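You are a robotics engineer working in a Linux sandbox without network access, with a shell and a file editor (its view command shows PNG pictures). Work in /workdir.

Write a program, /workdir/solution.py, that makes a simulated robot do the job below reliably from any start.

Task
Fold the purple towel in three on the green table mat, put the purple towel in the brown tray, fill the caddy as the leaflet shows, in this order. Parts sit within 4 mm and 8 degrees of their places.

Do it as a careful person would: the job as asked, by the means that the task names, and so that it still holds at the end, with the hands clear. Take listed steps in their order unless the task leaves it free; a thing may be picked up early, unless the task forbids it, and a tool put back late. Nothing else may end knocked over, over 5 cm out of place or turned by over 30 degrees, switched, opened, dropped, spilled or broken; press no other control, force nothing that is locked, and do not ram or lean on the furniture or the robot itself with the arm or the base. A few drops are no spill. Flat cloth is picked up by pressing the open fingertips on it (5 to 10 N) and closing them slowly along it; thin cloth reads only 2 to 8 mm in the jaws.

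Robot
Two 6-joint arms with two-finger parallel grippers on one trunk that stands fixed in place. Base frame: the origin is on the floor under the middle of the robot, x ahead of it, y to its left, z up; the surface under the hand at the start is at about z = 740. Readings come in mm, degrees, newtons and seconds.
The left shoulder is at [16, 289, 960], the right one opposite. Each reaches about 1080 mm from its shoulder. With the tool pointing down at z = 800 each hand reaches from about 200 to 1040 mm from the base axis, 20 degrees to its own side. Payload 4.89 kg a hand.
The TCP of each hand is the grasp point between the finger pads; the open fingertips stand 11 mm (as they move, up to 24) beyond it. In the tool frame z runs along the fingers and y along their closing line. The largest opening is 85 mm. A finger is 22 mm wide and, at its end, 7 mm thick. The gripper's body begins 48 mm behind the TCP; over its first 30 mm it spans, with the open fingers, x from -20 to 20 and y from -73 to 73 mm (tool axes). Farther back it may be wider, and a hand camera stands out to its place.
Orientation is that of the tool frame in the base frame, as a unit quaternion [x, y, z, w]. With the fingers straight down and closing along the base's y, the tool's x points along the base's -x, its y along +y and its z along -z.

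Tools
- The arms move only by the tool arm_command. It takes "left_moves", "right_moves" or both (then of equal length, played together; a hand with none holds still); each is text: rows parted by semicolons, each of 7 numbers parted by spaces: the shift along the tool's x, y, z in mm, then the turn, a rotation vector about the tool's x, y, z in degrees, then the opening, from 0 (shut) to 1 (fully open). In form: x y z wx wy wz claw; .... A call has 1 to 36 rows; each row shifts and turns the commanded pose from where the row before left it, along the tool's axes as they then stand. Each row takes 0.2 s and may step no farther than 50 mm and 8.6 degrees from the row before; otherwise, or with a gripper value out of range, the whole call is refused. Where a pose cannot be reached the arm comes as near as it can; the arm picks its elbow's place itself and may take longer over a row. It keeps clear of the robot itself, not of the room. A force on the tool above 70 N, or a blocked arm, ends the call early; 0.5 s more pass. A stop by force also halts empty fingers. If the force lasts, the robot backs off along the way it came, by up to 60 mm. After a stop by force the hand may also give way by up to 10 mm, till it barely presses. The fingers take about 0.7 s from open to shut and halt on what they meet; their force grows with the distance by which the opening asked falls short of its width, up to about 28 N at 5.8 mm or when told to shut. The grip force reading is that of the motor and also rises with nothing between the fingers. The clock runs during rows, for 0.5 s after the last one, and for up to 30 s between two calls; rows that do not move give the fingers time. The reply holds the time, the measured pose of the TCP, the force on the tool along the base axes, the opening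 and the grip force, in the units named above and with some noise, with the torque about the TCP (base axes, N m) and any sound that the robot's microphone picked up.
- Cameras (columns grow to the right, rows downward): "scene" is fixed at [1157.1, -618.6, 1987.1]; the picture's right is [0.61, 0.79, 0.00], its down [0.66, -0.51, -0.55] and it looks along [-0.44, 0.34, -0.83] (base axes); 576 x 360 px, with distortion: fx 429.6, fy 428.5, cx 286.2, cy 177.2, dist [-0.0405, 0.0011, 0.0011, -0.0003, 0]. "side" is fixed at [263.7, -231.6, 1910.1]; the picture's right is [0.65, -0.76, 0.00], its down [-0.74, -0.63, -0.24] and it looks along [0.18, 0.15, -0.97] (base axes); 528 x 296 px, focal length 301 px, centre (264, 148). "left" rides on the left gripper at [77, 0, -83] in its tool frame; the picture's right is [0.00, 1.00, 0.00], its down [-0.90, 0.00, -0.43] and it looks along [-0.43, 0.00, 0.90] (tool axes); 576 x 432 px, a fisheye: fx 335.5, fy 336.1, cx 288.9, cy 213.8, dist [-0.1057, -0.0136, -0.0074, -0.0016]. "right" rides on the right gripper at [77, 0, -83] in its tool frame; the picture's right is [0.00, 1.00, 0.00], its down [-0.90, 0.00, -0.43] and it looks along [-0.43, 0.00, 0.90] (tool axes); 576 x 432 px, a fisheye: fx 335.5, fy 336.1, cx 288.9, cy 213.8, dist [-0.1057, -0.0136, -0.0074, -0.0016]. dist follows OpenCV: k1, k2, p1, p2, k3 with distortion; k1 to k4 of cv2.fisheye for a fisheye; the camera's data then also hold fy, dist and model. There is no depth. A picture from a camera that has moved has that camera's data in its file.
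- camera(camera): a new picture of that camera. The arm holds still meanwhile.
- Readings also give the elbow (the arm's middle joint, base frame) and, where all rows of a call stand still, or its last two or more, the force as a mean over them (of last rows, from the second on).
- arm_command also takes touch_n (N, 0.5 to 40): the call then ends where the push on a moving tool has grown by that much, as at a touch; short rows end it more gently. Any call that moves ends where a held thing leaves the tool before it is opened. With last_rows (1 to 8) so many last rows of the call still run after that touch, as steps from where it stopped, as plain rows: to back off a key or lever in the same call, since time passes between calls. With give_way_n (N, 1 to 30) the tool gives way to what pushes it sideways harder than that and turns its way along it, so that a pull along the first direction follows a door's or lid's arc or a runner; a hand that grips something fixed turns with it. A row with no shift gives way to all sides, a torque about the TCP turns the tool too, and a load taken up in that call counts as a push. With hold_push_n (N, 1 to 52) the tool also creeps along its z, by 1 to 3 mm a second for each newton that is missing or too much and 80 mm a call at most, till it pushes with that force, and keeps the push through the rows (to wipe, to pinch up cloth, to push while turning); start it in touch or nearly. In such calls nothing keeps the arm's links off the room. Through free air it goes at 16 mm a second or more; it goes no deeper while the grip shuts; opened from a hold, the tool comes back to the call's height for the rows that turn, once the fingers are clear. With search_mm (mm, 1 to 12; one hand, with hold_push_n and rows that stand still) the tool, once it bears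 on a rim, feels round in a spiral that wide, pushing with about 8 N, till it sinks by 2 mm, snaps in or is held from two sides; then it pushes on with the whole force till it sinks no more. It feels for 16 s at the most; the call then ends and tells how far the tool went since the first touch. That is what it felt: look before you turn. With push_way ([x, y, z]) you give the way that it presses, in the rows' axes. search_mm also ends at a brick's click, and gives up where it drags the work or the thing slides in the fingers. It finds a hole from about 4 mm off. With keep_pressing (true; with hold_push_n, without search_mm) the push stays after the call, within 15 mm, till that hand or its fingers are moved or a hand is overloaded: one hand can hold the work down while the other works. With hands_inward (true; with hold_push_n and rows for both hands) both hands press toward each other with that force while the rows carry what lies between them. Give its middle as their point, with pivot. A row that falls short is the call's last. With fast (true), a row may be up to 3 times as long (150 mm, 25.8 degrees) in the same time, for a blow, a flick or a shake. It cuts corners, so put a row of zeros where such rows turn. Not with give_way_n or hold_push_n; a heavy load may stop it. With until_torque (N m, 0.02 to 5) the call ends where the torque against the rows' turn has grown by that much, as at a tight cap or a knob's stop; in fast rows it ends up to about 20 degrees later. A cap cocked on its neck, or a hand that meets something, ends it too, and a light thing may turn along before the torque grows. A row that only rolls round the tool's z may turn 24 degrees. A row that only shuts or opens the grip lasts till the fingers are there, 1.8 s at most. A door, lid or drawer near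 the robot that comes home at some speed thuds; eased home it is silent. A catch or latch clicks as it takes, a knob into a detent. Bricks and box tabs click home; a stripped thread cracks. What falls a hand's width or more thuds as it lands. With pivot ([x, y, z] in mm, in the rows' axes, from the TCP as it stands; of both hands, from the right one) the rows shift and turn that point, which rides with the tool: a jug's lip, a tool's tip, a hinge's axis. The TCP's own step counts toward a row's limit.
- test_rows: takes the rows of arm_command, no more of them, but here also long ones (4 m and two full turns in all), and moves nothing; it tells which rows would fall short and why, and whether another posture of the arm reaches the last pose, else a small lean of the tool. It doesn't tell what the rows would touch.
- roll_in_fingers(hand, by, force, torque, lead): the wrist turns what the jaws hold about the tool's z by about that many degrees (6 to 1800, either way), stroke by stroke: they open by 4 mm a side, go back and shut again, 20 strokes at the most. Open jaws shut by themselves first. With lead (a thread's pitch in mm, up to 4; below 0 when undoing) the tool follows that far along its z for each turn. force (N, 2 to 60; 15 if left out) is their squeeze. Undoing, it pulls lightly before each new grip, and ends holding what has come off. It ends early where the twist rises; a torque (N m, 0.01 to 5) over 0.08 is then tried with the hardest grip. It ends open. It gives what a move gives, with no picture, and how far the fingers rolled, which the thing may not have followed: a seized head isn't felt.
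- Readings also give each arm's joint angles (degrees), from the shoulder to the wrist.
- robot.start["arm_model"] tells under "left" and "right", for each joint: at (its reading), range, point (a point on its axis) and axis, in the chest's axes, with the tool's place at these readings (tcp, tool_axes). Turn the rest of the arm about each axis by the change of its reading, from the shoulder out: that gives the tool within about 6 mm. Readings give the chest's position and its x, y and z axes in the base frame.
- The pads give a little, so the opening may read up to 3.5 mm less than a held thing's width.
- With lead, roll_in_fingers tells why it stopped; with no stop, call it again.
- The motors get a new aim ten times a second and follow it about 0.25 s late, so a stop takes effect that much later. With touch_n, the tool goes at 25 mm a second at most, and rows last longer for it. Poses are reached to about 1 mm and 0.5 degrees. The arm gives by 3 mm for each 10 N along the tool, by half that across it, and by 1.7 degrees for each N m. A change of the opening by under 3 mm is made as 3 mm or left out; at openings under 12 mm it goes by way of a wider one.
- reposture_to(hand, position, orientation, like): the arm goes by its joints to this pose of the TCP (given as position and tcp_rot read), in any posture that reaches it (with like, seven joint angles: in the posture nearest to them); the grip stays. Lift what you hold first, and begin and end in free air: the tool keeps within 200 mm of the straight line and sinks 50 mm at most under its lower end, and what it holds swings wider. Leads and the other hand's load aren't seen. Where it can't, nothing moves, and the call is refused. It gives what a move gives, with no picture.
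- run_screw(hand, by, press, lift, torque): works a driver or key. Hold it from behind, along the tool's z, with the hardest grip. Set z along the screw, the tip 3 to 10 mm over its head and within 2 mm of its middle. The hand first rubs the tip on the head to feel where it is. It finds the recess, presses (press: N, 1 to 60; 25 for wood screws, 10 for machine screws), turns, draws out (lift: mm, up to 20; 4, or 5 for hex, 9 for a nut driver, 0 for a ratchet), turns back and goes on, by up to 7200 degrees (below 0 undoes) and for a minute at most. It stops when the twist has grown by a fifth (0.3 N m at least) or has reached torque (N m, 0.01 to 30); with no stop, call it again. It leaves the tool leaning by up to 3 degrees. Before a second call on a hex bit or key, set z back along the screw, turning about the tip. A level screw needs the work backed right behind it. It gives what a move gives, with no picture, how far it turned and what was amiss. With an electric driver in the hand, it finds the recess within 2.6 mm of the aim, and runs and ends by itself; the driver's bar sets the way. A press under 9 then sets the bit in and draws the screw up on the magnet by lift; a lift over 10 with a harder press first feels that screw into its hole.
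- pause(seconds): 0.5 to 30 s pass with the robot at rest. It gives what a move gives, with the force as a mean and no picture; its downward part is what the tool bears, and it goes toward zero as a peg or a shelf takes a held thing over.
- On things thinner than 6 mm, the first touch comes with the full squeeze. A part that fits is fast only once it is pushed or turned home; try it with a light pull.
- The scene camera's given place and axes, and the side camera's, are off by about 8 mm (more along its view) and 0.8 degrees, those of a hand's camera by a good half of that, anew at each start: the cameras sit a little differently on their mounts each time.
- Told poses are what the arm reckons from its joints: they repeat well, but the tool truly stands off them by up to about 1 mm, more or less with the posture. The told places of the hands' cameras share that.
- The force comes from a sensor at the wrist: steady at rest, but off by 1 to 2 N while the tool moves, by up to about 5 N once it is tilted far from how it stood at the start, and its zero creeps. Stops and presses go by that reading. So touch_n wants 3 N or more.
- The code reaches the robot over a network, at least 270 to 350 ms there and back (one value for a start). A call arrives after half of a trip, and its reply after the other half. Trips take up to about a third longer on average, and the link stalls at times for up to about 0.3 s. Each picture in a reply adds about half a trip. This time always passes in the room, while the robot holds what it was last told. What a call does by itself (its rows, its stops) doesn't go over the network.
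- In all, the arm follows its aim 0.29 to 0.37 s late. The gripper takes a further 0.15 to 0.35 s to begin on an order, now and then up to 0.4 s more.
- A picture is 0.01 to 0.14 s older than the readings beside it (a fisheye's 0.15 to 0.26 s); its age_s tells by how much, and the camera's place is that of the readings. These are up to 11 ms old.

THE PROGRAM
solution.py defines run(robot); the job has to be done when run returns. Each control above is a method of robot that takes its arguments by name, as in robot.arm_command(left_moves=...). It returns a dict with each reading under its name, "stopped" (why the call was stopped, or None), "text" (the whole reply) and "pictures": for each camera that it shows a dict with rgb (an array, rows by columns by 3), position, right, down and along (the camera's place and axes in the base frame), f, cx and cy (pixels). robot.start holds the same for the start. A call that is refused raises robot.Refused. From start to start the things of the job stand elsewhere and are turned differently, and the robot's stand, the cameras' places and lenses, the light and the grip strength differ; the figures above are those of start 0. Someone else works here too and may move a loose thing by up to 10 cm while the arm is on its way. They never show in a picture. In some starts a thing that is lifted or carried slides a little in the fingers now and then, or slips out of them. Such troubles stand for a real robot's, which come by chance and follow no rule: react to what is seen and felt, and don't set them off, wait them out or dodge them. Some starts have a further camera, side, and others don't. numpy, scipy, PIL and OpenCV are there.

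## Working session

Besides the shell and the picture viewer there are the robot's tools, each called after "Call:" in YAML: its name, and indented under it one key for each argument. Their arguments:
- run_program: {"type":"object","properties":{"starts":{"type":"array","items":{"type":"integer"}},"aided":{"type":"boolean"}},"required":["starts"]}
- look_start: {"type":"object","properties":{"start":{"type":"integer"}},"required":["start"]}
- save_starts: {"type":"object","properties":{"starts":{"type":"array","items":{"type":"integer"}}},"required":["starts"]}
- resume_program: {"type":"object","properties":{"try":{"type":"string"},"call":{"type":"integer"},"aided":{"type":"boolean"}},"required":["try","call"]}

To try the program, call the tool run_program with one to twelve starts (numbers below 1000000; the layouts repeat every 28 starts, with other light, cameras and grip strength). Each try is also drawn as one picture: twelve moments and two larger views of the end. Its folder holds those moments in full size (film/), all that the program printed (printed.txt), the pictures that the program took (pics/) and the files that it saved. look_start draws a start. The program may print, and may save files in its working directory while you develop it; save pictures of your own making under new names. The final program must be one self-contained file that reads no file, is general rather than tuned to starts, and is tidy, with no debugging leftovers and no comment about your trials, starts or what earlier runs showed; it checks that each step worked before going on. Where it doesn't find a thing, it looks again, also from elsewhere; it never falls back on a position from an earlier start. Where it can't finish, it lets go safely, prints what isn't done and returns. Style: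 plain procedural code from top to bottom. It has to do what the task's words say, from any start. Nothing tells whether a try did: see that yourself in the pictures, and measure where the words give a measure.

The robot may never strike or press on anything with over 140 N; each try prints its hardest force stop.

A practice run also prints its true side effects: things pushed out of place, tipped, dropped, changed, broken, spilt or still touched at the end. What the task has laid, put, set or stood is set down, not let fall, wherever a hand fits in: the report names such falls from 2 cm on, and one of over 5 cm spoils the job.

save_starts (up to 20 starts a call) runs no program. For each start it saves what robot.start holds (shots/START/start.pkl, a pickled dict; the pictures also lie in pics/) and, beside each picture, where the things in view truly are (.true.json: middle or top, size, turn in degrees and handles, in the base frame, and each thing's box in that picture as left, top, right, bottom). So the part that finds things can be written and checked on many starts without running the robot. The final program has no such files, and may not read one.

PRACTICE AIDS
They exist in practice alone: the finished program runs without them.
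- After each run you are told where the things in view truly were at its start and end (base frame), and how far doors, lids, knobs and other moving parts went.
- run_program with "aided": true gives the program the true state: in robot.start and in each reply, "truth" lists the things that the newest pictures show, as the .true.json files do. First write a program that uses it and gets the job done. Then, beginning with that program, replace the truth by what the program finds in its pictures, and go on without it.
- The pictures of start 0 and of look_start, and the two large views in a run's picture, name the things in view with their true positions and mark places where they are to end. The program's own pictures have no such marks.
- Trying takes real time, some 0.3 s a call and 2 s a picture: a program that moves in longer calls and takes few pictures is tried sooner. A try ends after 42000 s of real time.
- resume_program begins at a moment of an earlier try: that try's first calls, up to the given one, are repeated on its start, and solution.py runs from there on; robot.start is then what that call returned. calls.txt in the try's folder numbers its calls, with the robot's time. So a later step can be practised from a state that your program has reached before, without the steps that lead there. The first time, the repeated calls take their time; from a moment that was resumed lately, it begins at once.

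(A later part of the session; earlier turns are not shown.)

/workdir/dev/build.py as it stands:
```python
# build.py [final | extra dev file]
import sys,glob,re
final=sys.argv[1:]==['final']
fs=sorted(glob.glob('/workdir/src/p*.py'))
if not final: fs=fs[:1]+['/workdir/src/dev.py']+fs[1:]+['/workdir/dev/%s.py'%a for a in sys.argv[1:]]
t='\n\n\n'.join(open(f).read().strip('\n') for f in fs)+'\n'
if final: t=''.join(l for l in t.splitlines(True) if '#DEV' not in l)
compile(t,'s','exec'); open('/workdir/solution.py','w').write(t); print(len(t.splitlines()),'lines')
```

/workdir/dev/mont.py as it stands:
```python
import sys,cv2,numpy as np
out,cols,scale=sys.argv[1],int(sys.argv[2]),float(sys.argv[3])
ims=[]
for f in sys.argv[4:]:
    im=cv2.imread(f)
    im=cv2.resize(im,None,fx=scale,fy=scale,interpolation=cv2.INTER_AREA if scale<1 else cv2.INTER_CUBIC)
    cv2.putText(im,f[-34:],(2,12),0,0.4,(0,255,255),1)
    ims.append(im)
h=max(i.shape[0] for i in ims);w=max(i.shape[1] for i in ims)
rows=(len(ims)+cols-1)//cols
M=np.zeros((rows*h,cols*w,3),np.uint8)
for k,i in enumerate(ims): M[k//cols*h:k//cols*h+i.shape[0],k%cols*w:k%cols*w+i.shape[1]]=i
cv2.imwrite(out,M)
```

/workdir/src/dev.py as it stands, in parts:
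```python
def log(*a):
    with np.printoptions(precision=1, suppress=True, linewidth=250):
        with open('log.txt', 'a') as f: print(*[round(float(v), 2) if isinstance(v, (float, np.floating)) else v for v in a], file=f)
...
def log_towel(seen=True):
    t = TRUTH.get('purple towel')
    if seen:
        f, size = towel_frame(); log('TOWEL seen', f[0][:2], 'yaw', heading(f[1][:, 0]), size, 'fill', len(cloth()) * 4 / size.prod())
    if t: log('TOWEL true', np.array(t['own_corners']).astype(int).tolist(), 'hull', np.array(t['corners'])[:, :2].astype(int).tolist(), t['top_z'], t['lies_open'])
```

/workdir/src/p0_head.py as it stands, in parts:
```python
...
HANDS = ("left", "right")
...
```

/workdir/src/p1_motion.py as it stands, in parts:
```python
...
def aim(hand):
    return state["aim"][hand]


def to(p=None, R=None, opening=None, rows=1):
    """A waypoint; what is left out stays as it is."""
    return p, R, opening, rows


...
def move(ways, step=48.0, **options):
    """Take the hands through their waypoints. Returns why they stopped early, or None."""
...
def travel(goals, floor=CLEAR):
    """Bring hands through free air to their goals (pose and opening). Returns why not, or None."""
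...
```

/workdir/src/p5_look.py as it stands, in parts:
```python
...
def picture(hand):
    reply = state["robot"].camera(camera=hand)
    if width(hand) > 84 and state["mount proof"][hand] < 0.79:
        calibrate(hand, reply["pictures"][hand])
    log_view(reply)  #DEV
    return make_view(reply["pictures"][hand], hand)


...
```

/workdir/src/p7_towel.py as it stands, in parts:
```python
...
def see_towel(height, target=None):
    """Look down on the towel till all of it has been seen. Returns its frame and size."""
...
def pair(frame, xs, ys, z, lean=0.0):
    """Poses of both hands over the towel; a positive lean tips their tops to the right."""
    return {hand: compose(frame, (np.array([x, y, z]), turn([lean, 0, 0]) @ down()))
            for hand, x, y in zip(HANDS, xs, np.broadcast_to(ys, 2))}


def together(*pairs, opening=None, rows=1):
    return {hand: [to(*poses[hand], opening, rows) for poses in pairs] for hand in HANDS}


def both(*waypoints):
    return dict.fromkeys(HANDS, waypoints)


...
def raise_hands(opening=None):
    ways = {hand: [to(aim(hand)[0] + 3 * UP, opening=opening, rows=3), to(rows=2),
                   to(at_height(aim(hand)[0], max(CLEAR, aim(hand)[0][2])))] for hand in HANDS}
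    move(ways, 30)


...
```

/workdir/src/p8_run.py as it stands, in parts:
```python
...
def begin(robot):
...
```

View /tmp/m.jpg

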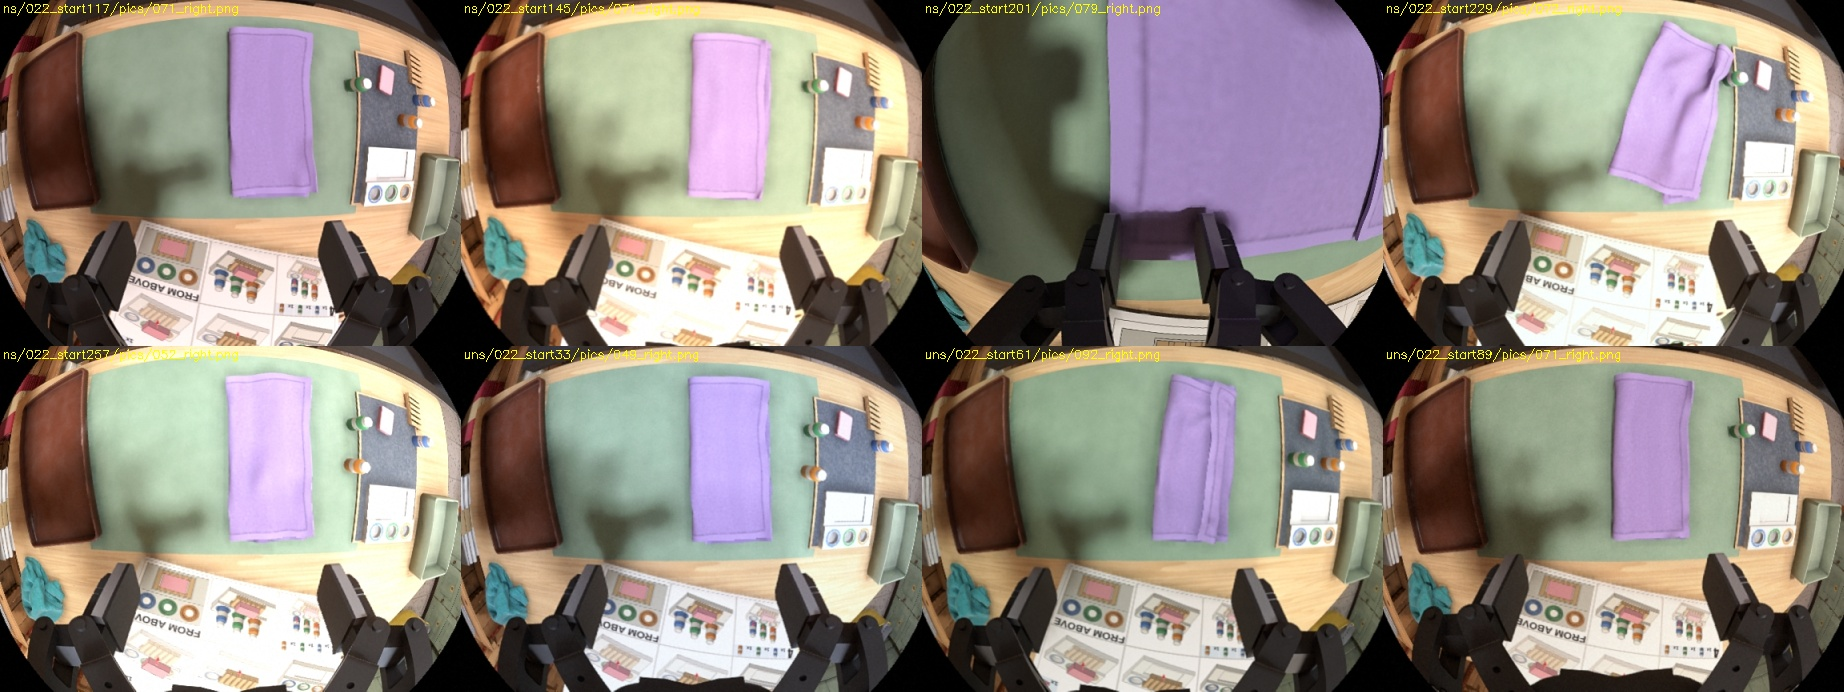

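```bash
cd /workdir && for s in 201 229 257 117 61; do echo == $s; grep -A22 "PINCH" runs/022_start$s/log.txt | grep "t=" | grep -E "w [0-9]\.[0-9]" | sed -E 's/ e \[[^]]*\]//g' | cut -c1-200; done; cat runs/022_start257/calls.txt | cut -c1-100 | head -30
```

```text
== 201
   t=103.2 l [276.2 -10.2 767.9] F [-0.3 -0.8  7.8] w 5.8 r [533.7 -11.5 767.7] F [-0.4 -0.1  6.8] w 5.8 {'hold_push_n': 7}  
   t=108.9 l [ 274.3 -138.3  949.3] F [ 0.   0.9 -0.1] w 5.8 r [ 531.8 -141.9  949.6] F [0.  0.5 0.4] w 5.8   
   t=114.6 l [ 273.2 -159.2  774.4] F [-0.3  0.   1.4] w 5.8 r [ 531.8 -161.3  775.1] F [-0.3 -1.2  1.5] w 5.8   
   t=150.3 l [ 272.8 -326.1  767.7] F [0.1 0.3 7.1] w 7.9 r [ 525.3 -326.   767.2] F [-1.3  0.6  5.7] w 3.2 {'hold_push_n': 7}  
   t=153.3 l [ 271.6 -304.9  824.4] F [-0.4 -0.4 -0.4] w 0.0 r [ 526.1 -305.5  825.2] F [-0.2  0.4 -0.2] w 2.9  stopped in row 3 (left hand): the held thing left the tool; the commanded pose is now th
   t=162.0 r [ 526.1 -304.6  769.3] F [ 0.  -0.3  2.5] w 2.9 {'touch_n': 5} stopped in row 17 (right hand): the force on the tool changed by as much as was asked; the 
== 229
   t=67.5 l [279.5 -14.  767. ] F [1.7 0.7 8.1] w 3.6 r [533.2 -15.7 767.8] F [-3.8 -0.7  7.5] w 2.5 {'hold_push_n': 7}  
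   t=73.2 l [ 273.9 -135.6  948.4] F [ 2.   0.6 -1.1] w 3.6 r [ 531.3 -142.1  949.7] F [-2.8  0.6 -0.2] w 2.5   
   t=77.2 l [275.2 -68.2 863.2] F [-0.2  0.6 -0.3] w 0.0 r [533.  -81.4 864.3] F [ 0.2  0.3 -0.1] w 2.5  stopped in row 10 (left hand): the held thing left the tool; the commanded pose is now the 
   t=110.8 l [ 254.6 -323.5  767.3] F [1.8 1.4 6.4] w 4.0 r [ 507.7 -336.2  768. ] F [-1.9  0.1  8.1] w 4.0 {'hold_push_n': 7}  
   t=117.2 l [285.6 -63.7 782.5] F [7.  1.2 1.2] w 3.6 r [543.7 -30.4 783.2] F [-7.4  0.   1.3] w 4.0   
== 257
   t=33.1 l [280.4 -18.3 767.8] F [ 1.3 -0.8  7.3] w 3.9 r [534.  -20.7 768.7] F [-1.8 -1.5  7.3] w 3.9 {'hold_push_n': 7}  
   t=38.8 l [ 276.  -138.5  948.8] F [0.3 0.1 0.3] w 3.1 r [ 527.2 -150.3  948.5] F [ 0.5  0.3 -0.2] w 3.9   
   t=43.6 l [ 275.8 -128.6  830. ] F [-0.8  0.1 -0.1] w 0.0 r [ 527.6 -130.6  831.3] F [0.2 0.5 0.1] w 3.9  stopped in row 14 (left hand): the held thing left the tool; the commanded pose is now the 
   t=79.2 l [ 283.1 -328.9  769.6] F [ 1.5 -1.3  6.8] w 3.6 r [ 534.2 -327.1  767.1] F [-1.5  0.6  7.5] w 4.4 {'hold_push_n': 7}  
   t=84.5 l [280.6 -75.  784. ] F [1.7 0.6 1.2] w 3.6 r [533.6 -75.9 783. ] F [-1.6 -0.1  2.2] w 4.4   
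== 117
   t=69.1 l [276.7 -12.4 769.9] F [ 0.1 -0.2  7.3] w 5.5 r [535.1 -11.  768.8] F [-0.1 -0.1  7. ] w 4.8 {'hold_push_n': 7}  
   t=74.8 l [ 273.9 -135.5  949.8] F [ 0.4 -0.1  0.1] w 5.5 r [ 532.2 -140.8  950.3] F [-0.7 -0.9 -0.3] w 4.4   
   t=80.4 l [ 272.8 -145.5  775.9] F [0.2 0.3 2.5] w 5.5 r [ 530.8 -153.   774.9] F [-1.1 -0.5  0. ] w 4.4   
   t=111.4 l [ 260.7 -320.8  767.5] F [ 1.  -1.   7.7] w 4.0 r [ 516.5 -323.4  768.5] F [-1.6 -1.5  8.5] w 4.0 {'hold_push_n': 7}  
   t=116.6 l [263.4 -73.5 783.3] F [1.5 0.9 3. ] w 3.5 r [520.2 -71.5 781.8] F [-1.7 -1.1  2.8] w 3.5   
== 61
   t=98.0 l [281.2 -13.  768.3] F [2.4 1.1 7.1] w 5.3 r [535.6 -11.1 767.7] F [-2.   0.2  6.8] w 3.9 {'hold_push_n': 7}  
   t=103.7 l [ 278.7 -149.6  949. ] F [ 1.3  0.7 -0.2] w 4.8 r [ 533.5 -151.2  949.4] F [-1.4  0.9 -0.4] w 3.9   
   t=109.1 l [ 277.5 -164.3  773.6] F [2.2 0.5 1. ] w 4.8 r [ 533.8 -164.2  774.5] F [-1.1  0.6  1.8] w 3.9   
   t=147.5 l [ 272.3 -321.9  767.4] F [0.8 0.4 7.3] w 2.3 r [ 523.5 -330.6  767.4] F [-1.9 -0.2  7.7] w 5.3 {'hold_push_n': 7}  
   t=152.8 l [279.6 -83.2 782. ] F [ 2.3 -0.2  2. ] w 2.3 r [532.2 -83.2 782. ] F [-1.9 -0.1  0.9] w 2.3   
1 3.7 s arm_command
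2 5.7 s arm_command
3 6.1 s camera
4 9.5 s arm_command
5 9.8 s camera
6 13.4 s arm_command
7 13.7 s camera
8 18.1 s arm_command
9 20.2 s arm_command
10 22.2 s arm_command
11 22.5 s camera
12 33.1 s arm_command
13 34.5 s pause
14 38.8 s arm_command
15 39.2 s camera
16 39.8 s camera
17 43.6 s arm_command
18 45.0 s pause
19 47.9 s arm_command
20 48.3 s camera
21 51.5 s arm_command
22 57.1 s arm_command
23 59.3 s arm_command
24 59.6 s camera
25 67.4 s arm_command
26 70.4 s arm_command
27 72.3 s arm_command
28 72.7 s camera
29 79.2 s arm_command
30 80.5 s pause
```

```bash
cd /workdir && sed -n 17,26p runs/022_start33/calls.txt; cat > dev/x1.py <<'EOF'
def tw(tag, h='right'):
    picture(h); log(tag); log_towel(False)
def run(robot):
    begin(robot)
    frame, size = see_towel(8, np.array([400, -180, 740.]))
    xs = np.array([-128, 128.]); e = -size[1] / 2 + 160
    for y, F, d in ((e + 60, 1.5, -30), (e + 40, 4, -30)):
        touch = {hand: (*pose, 10) for hand, pose in pair(frame, xs, y, 135).items()}
        travel(touch); move(together(pair(frame, xs, y, 45)), 20)
        move(both(to(rows=6)), hold_push_n=F); tw('pressed')
        z = aim('left')[0][2] - 740
        move({h: [to(aim(h)[0] + (0, d, 0))] for h in HANDS}, 4, hold_push_n=F); tw('dragged')
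        raise_hands(); see_towel(8)
EOF
python3 dev/build.py x1
```

```text
17 42.8 s arm_command
18 46.3 s arm_command
19 46.6 s camera
20 50.0 s arm_command
21 55.4 s arm_command
22 57.5 s arm_command
23 57.8 s camera
24 64.7 s arm_command
25 66.8 s arm_command
26 68.7 s arm_command
1426 lines
```

Call:
resume_program:
  try: "022_start33"
  call: 23
  aided: true

```text
start 33: the program ran to its end; ended at 111 s after 26 calls; force stops 0; side effects: none; picture: runs/023_start33/film.png
truly, at the start (base frame, mm): purple towel middle [405.0, -209.0, 743.0], its own corners [[249.0, -433.0, 744.0], [547.0, -436.0, 743.0], [555.0, 6.0, 745.0], [257.0, 9.0, 743.0]], 100% lying open; green table mat top [405.0, -210.0, 740.0], turned -90.0 degrees; tray top [396.0, -591.0, 745.0], turned -82.0 degrees; white soap caddy middle [511.0, 142.0, 759.0], turned -90.0 degrees; slatted drainer middle [268.0, 227.0, 753.0], turned 175.0 degrees; pink soap middle [316.0, 119.0, 757.0], turned -14.0 degrees; small orange bottle middle [419.0, 33.0, 776.0], turned 156.0 degrees; small green bottle middle [338.0, 39.0, 776.0], turned 112.0 degrees; small blue bottle middle [342.0, 222.0, 784.0], turned 63.0 degrees; caddy board middle [419.0, 142.0, 744.0], turned -90.0 degrees; green linen box middle [560.0, 320.0, 775.0], turned -90.0 degrees; leaflet middle [745.0, -185.0, 873.0], turned -105.0 degrees; brown tray middle [396.0, -591.0, 754.0], turned -82.0 degrees
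truly, at the end (base frame, mm): purple towel middle [402.0, -178.0, 745.0], its own corners [[243.0, -341.0, 744.0], [541.0, -349.0, 743.0], [551.0, -196.0, 750.0], [261.0, -198.0, 753.0]], 66% lying open; green table mat top [405.0, -210.0, 740.0], turned -90.0 degrees; tray top [396.0, -591.0, 745.0], turned -82.0 degrees; white soap caddy middle [511.0, 142.0, 759.0], turned -90.0 degrees; slatted drainer middle [268.0, 227.0, 753.0], turned 175.0 degrees; pink soap middle [316.0, 119.0, 757.0], turned -14.0 degrees; small orange bottle middle [419.0, 33.0, 776.0], turned 156.0 degrees; small green bottle middle [338.0, 39.0, 776.0], turned 112.0 degrees; small blue bottle middle [342.0, 222.0, 784.0], turned 63.0 degrees; green linen box middle [560.0, 320.0, 775.0], turned -90.0 degrees; leaflet middle [745.0, -185.0, 873.0], turned -105.0 degrees; caddy board middle [419.0, 142.0, 744.0], turned -90.0 degrees
```

```bash
cd /workdir && cat > dev/ll.sh <<'EOF'
#!/bin/bash
d=$(ls -d /workdir/runs/* | tail -1); echo $d; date
grep -v -E "   view|calibrate|detect" $d/log.txt | sed -E 's/ e \[[^]]*\]//g' | cut -c1-${1:-230}
EOF
chmod +x dev/ll.sh; dev/ll.sh
```

```text
/workdir/runs/023_start33
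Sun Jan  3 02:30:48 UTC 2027
   t=59.4 r [ 454.7 -179.6 1112.9] F [-0.2  0.8  0.1] w 85.2   
TOWEL seen [ 396.2 -184.4] yaw -0.8 [307.7 297.3] fill 0.94
TOWEL true [[246, -331, 744], [545, -332, 743], [551, -173, 750], [259, -173, 749]] hull [[260, -37], [246, -331], [545, -332], [554, -37]] 759.0 0.68
   t=64.7 l [ 267.3 -110.7  872.5] F [-0.4 -0.3 -0.1] w 9.2 r [ 525.1 -114.1  875.2] F [-0.2  0.3  0. ] w 10.4   
   t=66.7 l [ 268.3 -110.3  783. ] F [ 0.   0.  -0.2] w 9.2 r [ 525.2 -113.9  785.3] F [-0.3  0.3  0.4] w 10.4   
   t=68.8 l [ 268.3 -110.3  779.7] F [ 0.2 -0.2  0.2] w 9.2 r [ 525.1 -114.2  782.3] F [-0.2  0.4  0.2] w 10.4 {'hold_push_n': 1.5}  
pressed
TOWEL true [[246, -331, 744], [545, -332, 743], [551, -173, 750], [259, -173, 749]] hull [[260, -37], [246, -331], [545, -332], [554, -37]] 759.0 0.68
   t=73.1 l [ 268.5 -139.7  775. ] F [-0.1 -0.5 -0.2] w 9.2 r [ 525.5 -143.5  778.2] F [-0.5  0.3  0.2] w 10.4 {'hold_push_n': 1.5}  
dragged
TOWEL true [[246, -331, 744], [545, -332, 743], [551, -173, 750], [260, -174, 749]] hull [[260, -37], [246, -331], [545, -332], [554, -37]] 759.0 0.68
   t=77.6 l [ 268.5 -139.6  874.8] F [ 0.2 -0.1 -0.1] w 9.2 r [ 524.5 -143.7  875.4] F [ 0.   0.3 -0.3] w 10.4   
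   t=82.4 l [440.2 461.7 999.6] F [ 0.5 -0.4 -0.2] w 84.8   
   t=84.9 r [ 449.6 -184.8 1112.4] F [-0.3  1.   0.3] w 85.2   
TOWEL seen [ 396. -185.] yaw 0.0 [310. 296.] fill 0.94
TOWEL true [[246, -331, 744], [545, -332, 743], [551, -173, 750], [260, -174, 749]] hull [[260, -37], [246, -331], [545, -332], [554, -37]] 759.0 0.68
   t=90.4 l [ 269.  -131.8  876.5] F [0.8 0.2 0.3] w 10.4 r [ 524.6 -135.5  875.3] F [-0.2  0.5  0.3] w 10.0   
   t=92.3 l [ 268.9 -132.1  786.4] F [-0.1 -0.2 -0.1] w 10.4 r [ 525.1 -135.4  785. ] F [-0.5  0.5  0.2] w 10.0   
   t=94.4 l [ 268.8 -131.6  777.4] F [ 0.   0.2 -0.1] w 10.4 r [ 524.4 -135.5  777.4] F [ 0.  -0.3  0.4] w 10.0 {'hold_push_n': 4}  
pressed
TOWEL true [[246, -331, 744], [545, -332, 743], [551, -173, 750], [260, -174, 749]] hull [[260, -37], [246, -331], [545, -332], [554, -37]] 759.0 0.68
   t=98.8 l [ 269.4 -161.3  771.1] F [0.  1.1 3. ] w 10.4 r [ 525.3 -165.2  772. ] F [0.1 2.  2.6] w 10.0 {'hold_push_n': 4}  
dragged
TOWEL true [[243, -341, 744], [542, -348, 743], [550, -198, 753], [262, -199, 753]] hull [[243, -341], [542, -348], [555, -60], [261, -61]] 759.0 0.66
   t=103.3 l [ 269.5 -161.2  874.3] F [-0.7 -0.6 -0.2] w 10.4 r [ 525.  -165.1  874.7] F [ 0.   0.3 -0.3] w 10.0   
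   t=108.2 l [437.3 463.4 998.2] F [ 0.4 -0.2 -0.1] w 85.2   
   t=110.6 r [ 449.7 -184.9 1112.2] F [-0.1  1.3  0.3] w 85.2   
TOWEL seen [ 395.6 -202.1] yaw -1.25 [309.4 288.5] fill 0.93
TOWEL true [[243, -341, 744], [541, -349, 743], [551, -196, 750], [261, -198, 753]] hull [[243, -341], [541, -349], [555, -59], [261, -60]] 759.0 0.66
```

```bash
cd /workdir && for r in 007 008 009 010 011; do echo $r; grep TOWEL runs/${r}_start15/printed.txt | cut -c1-260 | tail -4; ls runs/${r}_start15 runs/${r}_start15/pics | tr '\n' ' '; echo; done; python3 dev/mont.py /tmp/m.jpg 6 0.55 $(for r in 007 008 009 010 011 016; do ls runs/${r}_start15/pics/*.png | grep -v /000_ | tail -5; done)
```

```text
007
TOWEL {'own_corners': [[467, -37, 1051], [614, 2, 883], [608, -77, 863], [479, -75, 1060]], 'corners': [[467, -37, 1051], [537, -127, 1020], [613, -78, 873], [614, 2, 883]], 'top_z': 1107, 'lies_open': 0.1}
TOWEL {'own_corners': [[260, -528, 751], [541, -452, 757], [568, -577, 775], [282, -570, 762]], 'corners': [[260, -528, 751], [282, -582, 759], [563, -586, 763], [541, -452, 757]], 'top_z': 807, 'lies_open': 0.24}
TOWEL {'own_corners': [[251, -498, 749], [539, -452, 757], [568, -579, 771], [277, -589, 761]], 'corners': [[251, -498, 749], [269, -596, 762], [562, -587, 760], [539, -452, 757]], 'top_z': 790, 'lies_open': 0.28}
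runs/007_start15: calls.txt film film.png log.txt pics printed.txt solution.py  runs/007_start15/pics: 022_right.json 022_right.png 029_left.json 029_left.png 032_left.json 032_left.png 037_left.json 037_left.png 040_right.json 040_right.png 
008
TOWEL {'own_corners': [[316, 35, 860], [361, -16, 1037], [376, -66, 1048], [256, -65, 857]], 'corners': [[247, -57, 859], [296, -113, 1004], [376, -69, 1038], [316, 35, 860]], 'top_z': 1102, 'lies_open': 0.09}
TOWEL {'own_corners': [[252, -469, 750], [514, -465, 749], [542, -529, 751], [272, -594, 771]], 'corners': [[252, -469, 750], [275, -618, 756], [543, -537, 754], [514, -465, 749]], 'top_z': 792, 'lies_open': 0.27}
TOWEL {'own_corners': [[252, -470, 750], [515, -460, 748], [543, -532, 754], [273, -594, 770]], 'corners': [[252, -470, 750], [275, -618, 756], [550, -543, 760], [515, -460, 748]], 'top_z': 793, 'lies_open': 0.29}
runs/008_start15: calls.txt film film.png log.txt pics printed.txt solution.py  runs/008_start15/pics: 023_right.json 023_right.png 030_left.json 030_left.png 032_left.json 032_left.png 038_left.json 038_left.png 042_right.json 042_right.png 
009
TOWEL {'own_corners': [[347, 13, 831], [428, -9, 1088], [428, -72, 1110], [330, -96, 838]], 'corners': [[313, -37, 835], [333, -106, 834], [450, -66, 1100], [428, -9, 1088]], 'top_z': 1123, 'lies_open': 0.1}
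runs/009_start15: calls.txt film film.png log.txt pics printed.txt solution.py  runs/009_start15/pics: 023_right.json 023_right.png 031_left.json 031_left.png 
010
TOWEL {'own_corners': [[249, -522, 748], [533, -452, 771], [558, -575, 767], [274, -568, 762]], 'corners': [[249, -522, 748], [272, -586, 764], [558, -575, 767], [530, -444, 751]], 'top_z': 804, 'lies_open': 0.26}
TOWEL {'own_corners': [[247, -504, 748], [534, -452, 770], [559, -577, 760], [280, -591, 763]], 'corners': [[247, -504, 748], [272, -600, 749], [559, -577, 760], [530, -444, 750]], 'top_z': 788, 'lies_open': 0.29}
TOWEL {'own_corners': [[247, -505, 748], [534, -452, 769], [559, -577, 760], [278, -589, 768]], 'corners': [[247, -505, 748], [272, -598, 753], [559, -577, 760], [530, -444, 750]], 'top_z': 792, 'lies_open': 0.29}
runs/010_start15: calls.txt film film.png log.txt pics printed.txt solution.py  runs/010_start15/pics: 023_right.json 023_right.png 035_left.json 035_left.png 039_left.json 039_left.png 041_right.json 041_right.png 
011
TOWEL {'own_corners': [[244, -498, 748], [534, -452, 770], [558, -577, 761], [278, -591, 766]], 'corners': [[244, -498, 748], [267, -596, 765], [558, -577, 761], [530, -444, 751]], 'top_z': 783, 'lies_open': 0.3}
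TOWEL {'own_corners': [[243, -493, 748], [534, -452, 769], [558, -576, 761], [273, -574, 770]], 'corners': [[243, -493, 748], [269, -592, 760], [558, -576, 761], [530, -444, 751]], 'top_z': 783, 'lies_open': 0.29}
TOWEL {'own_corners': [[243, -493, 748], [534, -452, 769], [558, -577, 761], [273, -580, 768]], 'corners': [[243, -493, 748], [270, -596, 756], [558, -577, 761], [530, -444, 751]], 'top_z': 784, 'lies_open': 0.3}
runs/011_start15: calls.txt film film.png log.txt pics printed.txt solution.py  runs/011_start15/pics: 042_right.json 042_right.png 047_left.json 047_left.png 050_left.json 050_left.png 052_right.json 052_right.png 
```

View /tmp/m.jpg

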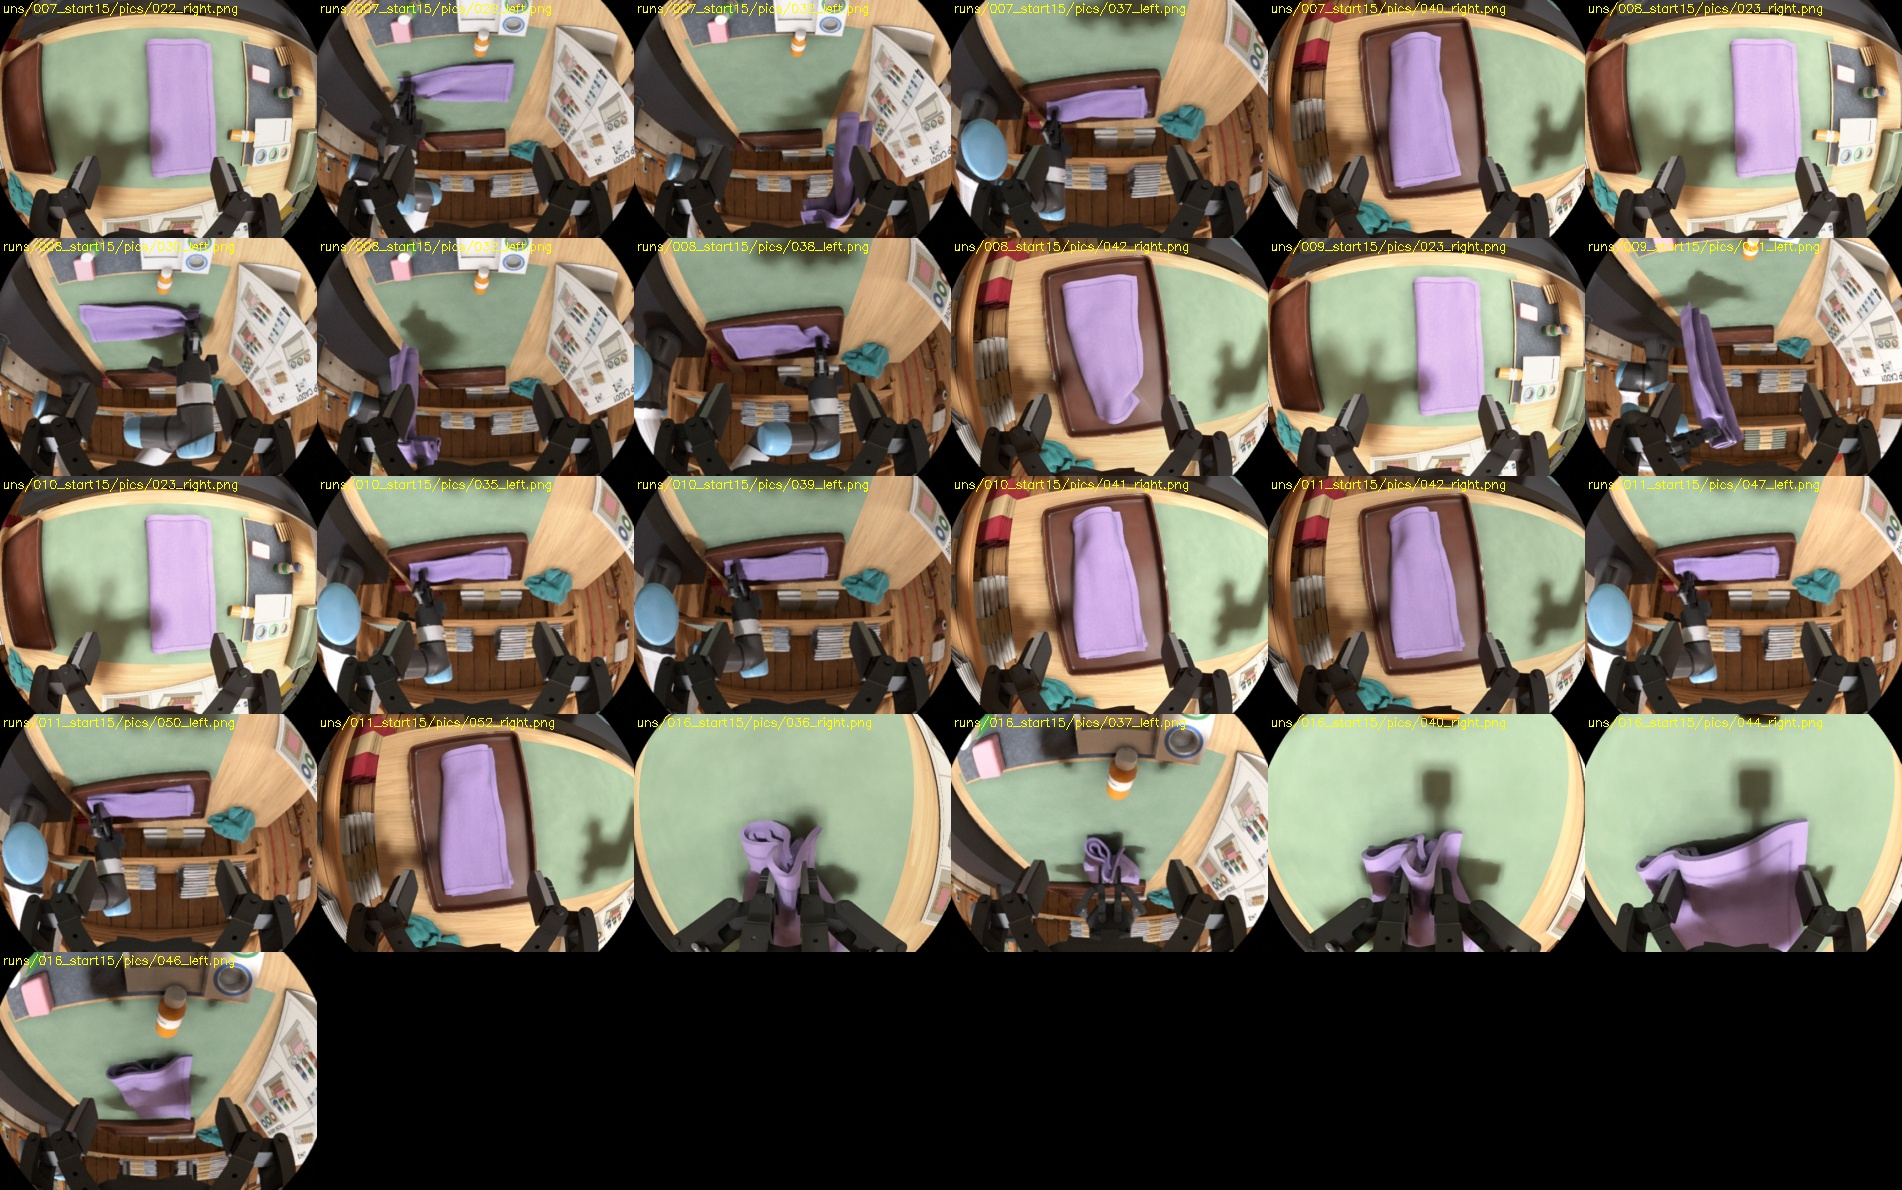

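```bash
cd /workdir && wc -l src/*.py dev/*.py && cat src/p0_head.py src/p1_motion.py
```

```text
   40 src/dev.py
   85 src/p0_head.py
  216 src/p1_motion.py
   82 src/p2_camera.py
   71 src/p3_fit.py
  158 src/p4_models.py
   85 src/p5_look.py
  353 src/p6_parts.py
  274 src/p7_towel.py
   31 src/p8_run.py
   23 dev/an7.py
    8 dev/build.py
   28 dev/collect.py
   20 dev/e1.py
   24 dev/e2.py
   28 dev/e3.py
   36 dev/e4.py
   21 dev/e5.py
   12 dev/e6.py
   19 dev/e7.py
    4 dev/ed.py
   21 dev/kin.py
   68 dev/lib0.py
   13 dev/mont.py
    9 dev/summ.py
   12 dev/summ2.py
   16 dev/t_fold.py
    7 dev/t_parts.py
    1 dev/t_towel.py
    9 dev/tb.py
   56 dev/tb2.py
   10 dev/tt.py
   30 dev/tv1.py
   40 dev/vl.py
   13 dev/x1.py
 1923 total
"""Fold the towel in three, lay it in the tray, then fill the soap caddy.

Lengths are in mm and angles in degrees. A pose is a pair (position, rotation matrix) in the base frame.
"""
import itertools

import cv2
import numpy as np
from scipy.optimize import least_squares
from scipy.spatial import ConvexHull, cKDTree
from scipy.spatial.transform import Rotation

HANDS = ("left", "right")
UP = np.array([0.0, 0.0, 1.0])
TABLE = 740.0
CLEAR = TABLE + 135.0  # at this TCP height the empty fingers pass over every part

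PARTS = ("drainer", "soap", "green", "blue", "orange")
TITLES = {colour: colour + " bottle" for colour in PARTS[2:]}

state = {}


def require(condition, trouble):
    if not condition:
        raise RuntimeError(trouble)


# ---------------------------------------------------------------- geometry

def unit(v):
    return v / np.linalg.norm(v, axis=-1, keepdims=True).clip(1e-9)


def turn(vector):
    return Rotation.from_rotvec(vector, degrees=True).as_matrix()


def turn_vector(R):
    return Rotation.from_matrix(R).as_rotvec(degrees=True)


def heading(v):
    return np.degrees(np.arctan2(v[1], v[0]))


def angle_between(a, b):
    return np.degrees(np.arccos(np.clip(a @ b, -1, 1)))


def swing(a, b):
    """The shortest turn that takes direction a to direction b, as a rotation vector."""
    return unit(np.cross(a, b)) * angle_between(a, b)


def at_height(p, z):
    return np.array([p[0], p[1], z])


def down(yaw=0.0, tilt=0.0):
    """Fingers down; a positive tilt swings them away from the camera's side."""
    return turn(yaw * UP) @ turn([0, -tilt, 0]) @ np.diag([-1.0, 1.0, -1.0])


def grid(xs, ys, zs):
    return np.array(list(itertools.product(xs, ys, zs)), float)


def circle(radius, z=0.0, count=36):
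    a = np.arange(count) * 2 * np.pi / count
    return np.c_[radius * np.cos(a), radius * np.sin(a), np.full(count, z)]


def placed(pose, points):
    return pose[0] + points @ pose[1].T


def compose(outer, inner):
    return placed(outer, inner[0]), outer[1] @ inner[1]


def inverse(pose):
    return -pose[0] @ pose[1], pose[1].T


# ---------------------------------------------------------------- the arms' shape and reach

UPPER_ARM, FOREARM, WRIST_ASIDE, WRIST, TOOL = 425.0, 392.0, 134.0, 100.0, 242.0
LINK_RADII = np.array([60, 60, 50, 55, 40, 40, 40, 40, 22, 20, 14.0])


def other(hand):
    return HANDS[hand == "left"]


def tip_reach(opening):
    """How far the fingertips stand beyond the TCP."""
    return np.sqrt(57.15 ** 2 - (opening / 2 - 5.5) ** 2) - 33.15


def gripper_boxes(opening):
    """Boxes (low corner, high corner) round the fingers, knuckles, body and camera, in the tool frame."""
    tip, w = tip_reach(opening), opening / 2
    finger = [((-11, w, tip - 16), (11, w + 8, tip)), ((-11, w, tip - 42), (11, w + 14, tip - 16)),
              ((-19, w, tip - 80), (19, w + 31, tip - 42))]
    mirrored = [((a[0], -b[1], a[2]), (b[0], -a[1], b[2])) for a, b in finger]
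    body = [((-20, -45, -80), (20, 45, -48)), ((-20, -70, -115), (20, 70, -66)),
            ((-40, -42, -200), (40, 42, -78)), ((40, -20, -125), (100, 20, -76))]
    return np.array(finger + mirrored + body)


def arm_links(hand, p, R):
    """End points of the arm's links at a tool pose, from the base out; None where it is out of reach."""
    base, side = state["base"][hand], 1 if hand == "right" else -1
    x, y, z = R.T
    joint = p - TOOL * z
    away = np.hypot(*(joint - base)[:2])
    if away < 190:
        return None
    bearing = np.radians(heading(joint - base)) - side * np.arcsin(WRIST_ASIDE / away)
    out = np.array([np.cos(bearing), np.sin(bearing), 0])
    aside = side * np.array([-out[1], out[0], 0])
    axis = side * unit(np.cross(z, aside))
    wrist = joint - WRIST * axis - WRIST_ASIDE * aside
    span = np.linalg.norm(wrist - base)
    if not 125 < span < UPPER_ARM + FOREARM - 10 or abs(z @ aside) > 0.93 or angle_between(axis, -x) > 166:
        return None
    rise = np.arctan2((wrist - base)[2], (wrist - base) @ out)
    rise += np.arccos((UPPER_ARM ** 2 + span ** 2 - FOREARM ** 2) / (2 * UPPER_ARM * span))
    elbow = base + UPPER_ARM * (out * np.cos(rise) + UP * np.sin(rise))
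    return np.array([(base - 200 * UP, base + 20 * UP), (base + 38 * aside, base + 145 * aside),
                     (base + 138 * aside, elbow + 138 * aside), (elbow + 27 * aside, elbow + 147 * aside),
                     (elbow + 7 * aside, wrist + 7 * aside), (wrist - 13 * aside, wrist + 127 * aside),
                     (joint - 110 * axis, joint + 10 * axis), (joint - 20 * z, p - 110 * z),
                     (p - 63 * z - 50 * y, p - 63 * z + 50 * y), (p - 110 * z + 40 * x, p - 88 * z + 80 * x),
                     (p - 45 * y, p + 45 * y)])


def link_gaps(first, second):
    """The gap between every link of one arm and every link of another."""
    along = np.linspace(0, 1, 15)[:, None, None]
    offset = (first[:, 0] + along * (first[:, 1] - first[:, 0]))[:, :, None] - second[:, 0]
    way = second[:, 1] - second[:, 0]
    share = ((offset * way).sum(-1) / (way * way).sum(-1)).clip(0, 1)
    return np.linalg.norm(offset - share[..., None] * way, axis=-1).min(0) - LINK_RADII[:, None] - LINK_RADII


def arm_room(poses):
    """Spare room of the arms at these poses, to themselves, each other and the table; below 0 is too tight."""
    arms = [arm_links(hand, *pose[:2]) for hand, pose in poses.items()]
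    if any(links is None for links in arms):
        return -1000.0
    room = [link_gaps(*arms).min() - 28] if len(arms) == 2 else []
    for links in arms:
        gaps = link_gaps(links, links)
        room += [gaps[5:, :2].min() - 38, gaps[6:, 2].min() - 38, gaps[8:, 4].min() - 30,
                 links[5:7, :, 2].min() - TABLE - 135, links[6:, :, 0].min() - 175]
    return min(room)


# ---------------------------------------------------------------- moving

def measured(hand):
    reply = state["reply"]
    return np.array(reply[hand + "_position"], float), Rotation.from_quat(reply[hand + "_tcp_rot"]).as_matrix()


def width(hand):
    return state["reply"][hand + "_width"]


def aim(hand):
    return state["aim"][hand]


def to(p=None, R=None, opening=None, rows=1):
    """A waypoint; what is left out stays as it is."""
    return p, R, opening, rows


def settle(hands=HANDS):
    """Let the arms come to rest and take up the commanded poses from the readings."""
    state["reply"] = state["robot"].pause(seconds=0.5)
    for hand in hands:
        p, R = measured(hand)
        push = -R[:, 2] @ np.array(state["reply"][hand + "_wrist_force"])
        state["aim"][hand] = (p + 0.3 * push * R[:, 2] * (push > 2), R, aim(hand)[2])


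def interpolate(ways, step):
    """Cut the hands' waypoints into rows that are played together."""
    paths = {hand: [aim(hand)] for hand in ways}
    for leg in zip(*ways.values()):
        count, changes = 1, {}
        for hand, (p, R, opening, rows) in zip(ways, leg):
            p0, R0, opening0 = paths[hand][-1]
            changes[hand] = (np.zeros(3) if p is None else p - p0,
                             np.zeros(3) if R is None else turn_vector(R0.T @ R),
                             0 if opening is None else opening - opening0)
            sizes = np.linalg.norm(changes[hand][0]) / step, np.linalg.norm(changes[hand][1]) / 8.4
            count = max(count, rows, int(np.ceil(max(sizes))))
        for hand, (shift, twist, spread) in changes.items():
            p0, R0, opening0 = paths[hand][-1]
            paths[hand] += [(p0 + s * shift, R0 @ turn(s * twist), opening0 + s * spread)
                            for s in np.arange(1, count + 1) / count]
    return paths


def row_text(path):
    rows = [(*R0.T @ (p - p0), *turn_vector(R0.T @ R), np.clip(opening / 85, 0, 1))
            for (p0, R0, _), (p, R, opening) in zip(path, path[1:])]
    return ";".join(" ".join(f"{value:.4f}" for value in row) for row in rows)


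def move(ways, step=48.0, **options):
    """Take the hands through their waypoints. Returns why they stopped early, or None."""
    paths = interpolate(ways, step)
    for first in range(0, len(next(iter(paths.values()))) - 1, 36):
        pieces = {hand: path[first:first + 37] for hand, path in paths.items()}
        reply = state["robot"].arm_command(**{h + "_moves": row_text(piece) for h, piece in pieces.items()}, **options)
        state["reply"] = reply
        state["aim"].update({hand: piece[-1] for hand, piece in pieces.items()})
        why = reply["stopped"] or ("out of reach" if "out of reach" in reply["text"] else None)
        log_move(pieces, options, why)  #DEV
        astray = any(np.linalg.norm(measured(hand)[0] - aim(hand)[0]) > 7 for hand in ways)
        if why or astray or "hold_push_n" in options:
            settle(ways)
        if why:
            return why
    return None


def route(hand, goal, floor, bulge):
    """Poses from the hand's place to a goal: up, round the arm's base the way the wrist allows, and down."""
    base, ends = state["base"][hand], []
    for p, R in (aim(hand)[:2], goal[:2]):
        lean, bearing = swing(-UP, R[:, 2]), heading(p - base)
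        wrist = heading(p - TOOL * R[:, 2] - base) + (15 if hand == "left" else -15)
        yaw = (heading(turn(-lean) @ -R[:, 0]) - wrist + 180) % 360 - 180 + wrist
        ends.append(np.r_[np.hypot(*(p - base)[:2]), bearing, max(p[2], floor), yaw, lean])
    poses = []
    for s in np.linspace(0, 1, 25):
        away, bearing, z, yaw, *lean = ends[0] + s * (ends[1] - ends[0])
        hump = np.sin(np.pi * s)
        p = base + turn(bearing * UP)[:, 0] * (away + bulge * hump)
        poses.append((at_height(p, z), turn(np.array(lean) * (1 - hump * min(1, abs(bulge) / 120))) @ down(yaw)))
    return poses


def thin_out(routes):
    """As few waypoints along the routes as keep each step within one row."""
    count = 1
    for poses in routes.values():
        pairs = list(zip(poses, poses[1:]))
        far = max(np.linalg.norm(b[0] - a[0]) for a, b in pairs) / 47
        wide = max(np.linalg.norm(turn_vector(a[1].T @ b[1])) for a, b in pairs) / 8.2
        count = max(count, int(np.ceil(max(far, wide) * len(pairs))))
    ways = {hand: [] for hand in routes}
    for hand, poses in routes.items():
        for place in np.arange(count + 1) / count * (len(poses) - 1):
            i = min(int(place), len(poses) - 2)
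            (p0, R0), (p1, R1), s = poses[i], poses[i + 1], place - i
            ways[hand].append((p0 + s * (p1 - p0), R0 @ turn(s * turn_vector(R0.T @ R1))))
    return ways


def plan_travel(goals, floor):
    """The most direct routes on which the arms have room all the way, or None."""
    choices = [[route(hand, goal, floor, bulge) for bulge in (0, 50, -50, 110, -110, -180)]
               for hand, goal in goals.items()]
    for routes in itertools.product(*choices):
        steps = [{**state["aim"], **dict(zip(goals, poses))} for poses in zip(*routes)]
        least = max(-25, min(0, arm_room(steps[0]), arm_room(steps[-1]))) - 3
        if all(arm_room(poses) >= least for poses in steps[2:]):
            return dict(zip(goals, routes))
    return None


def travel(goals, floor=CLEAR):
    """Bring hands through free air to their goals (pose and opening). Returns why not, or None."""
    planned = plan_travel(goals, floor)
    if planned is None:
        log("NO WAY", {h: (g[0], g[1][:, 2], aim(h)[0]) for h, g in goals.items()})  #DEV
        return "no clear way"
    rises = any(aim(hand)[0][2] < floor - 1 for hand in goals)
    ways = {hand: [to(*poses[0])] * rises + [to(p, R, goals[hand][2]) for p, R in poses[1:]]
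            + [to(*goals[hand][:3])] for hand, poses in thin_out(planned).items()}
    return move(ways)


def rest_pose(hand):
    """A pose beside the work, out of the other arm's way."""
    base = state["base"][hand]
    return np.array([base[0] + 380, base[1] * 1.1, TABLE + 260]), down(), 85.0


def make_way(hand):
    """Send the other hand aside, so that this one has the table to itself."""
    goal = rest_pose(other(hand))
    if np.linalg.norm(aim(other(hand))[0] - goal[0]) > 20 and travel({other(hand): goal}):
        require(not travel({h: rest_pose(h) for h in HANDS}), "the arms are in each other's way")
```

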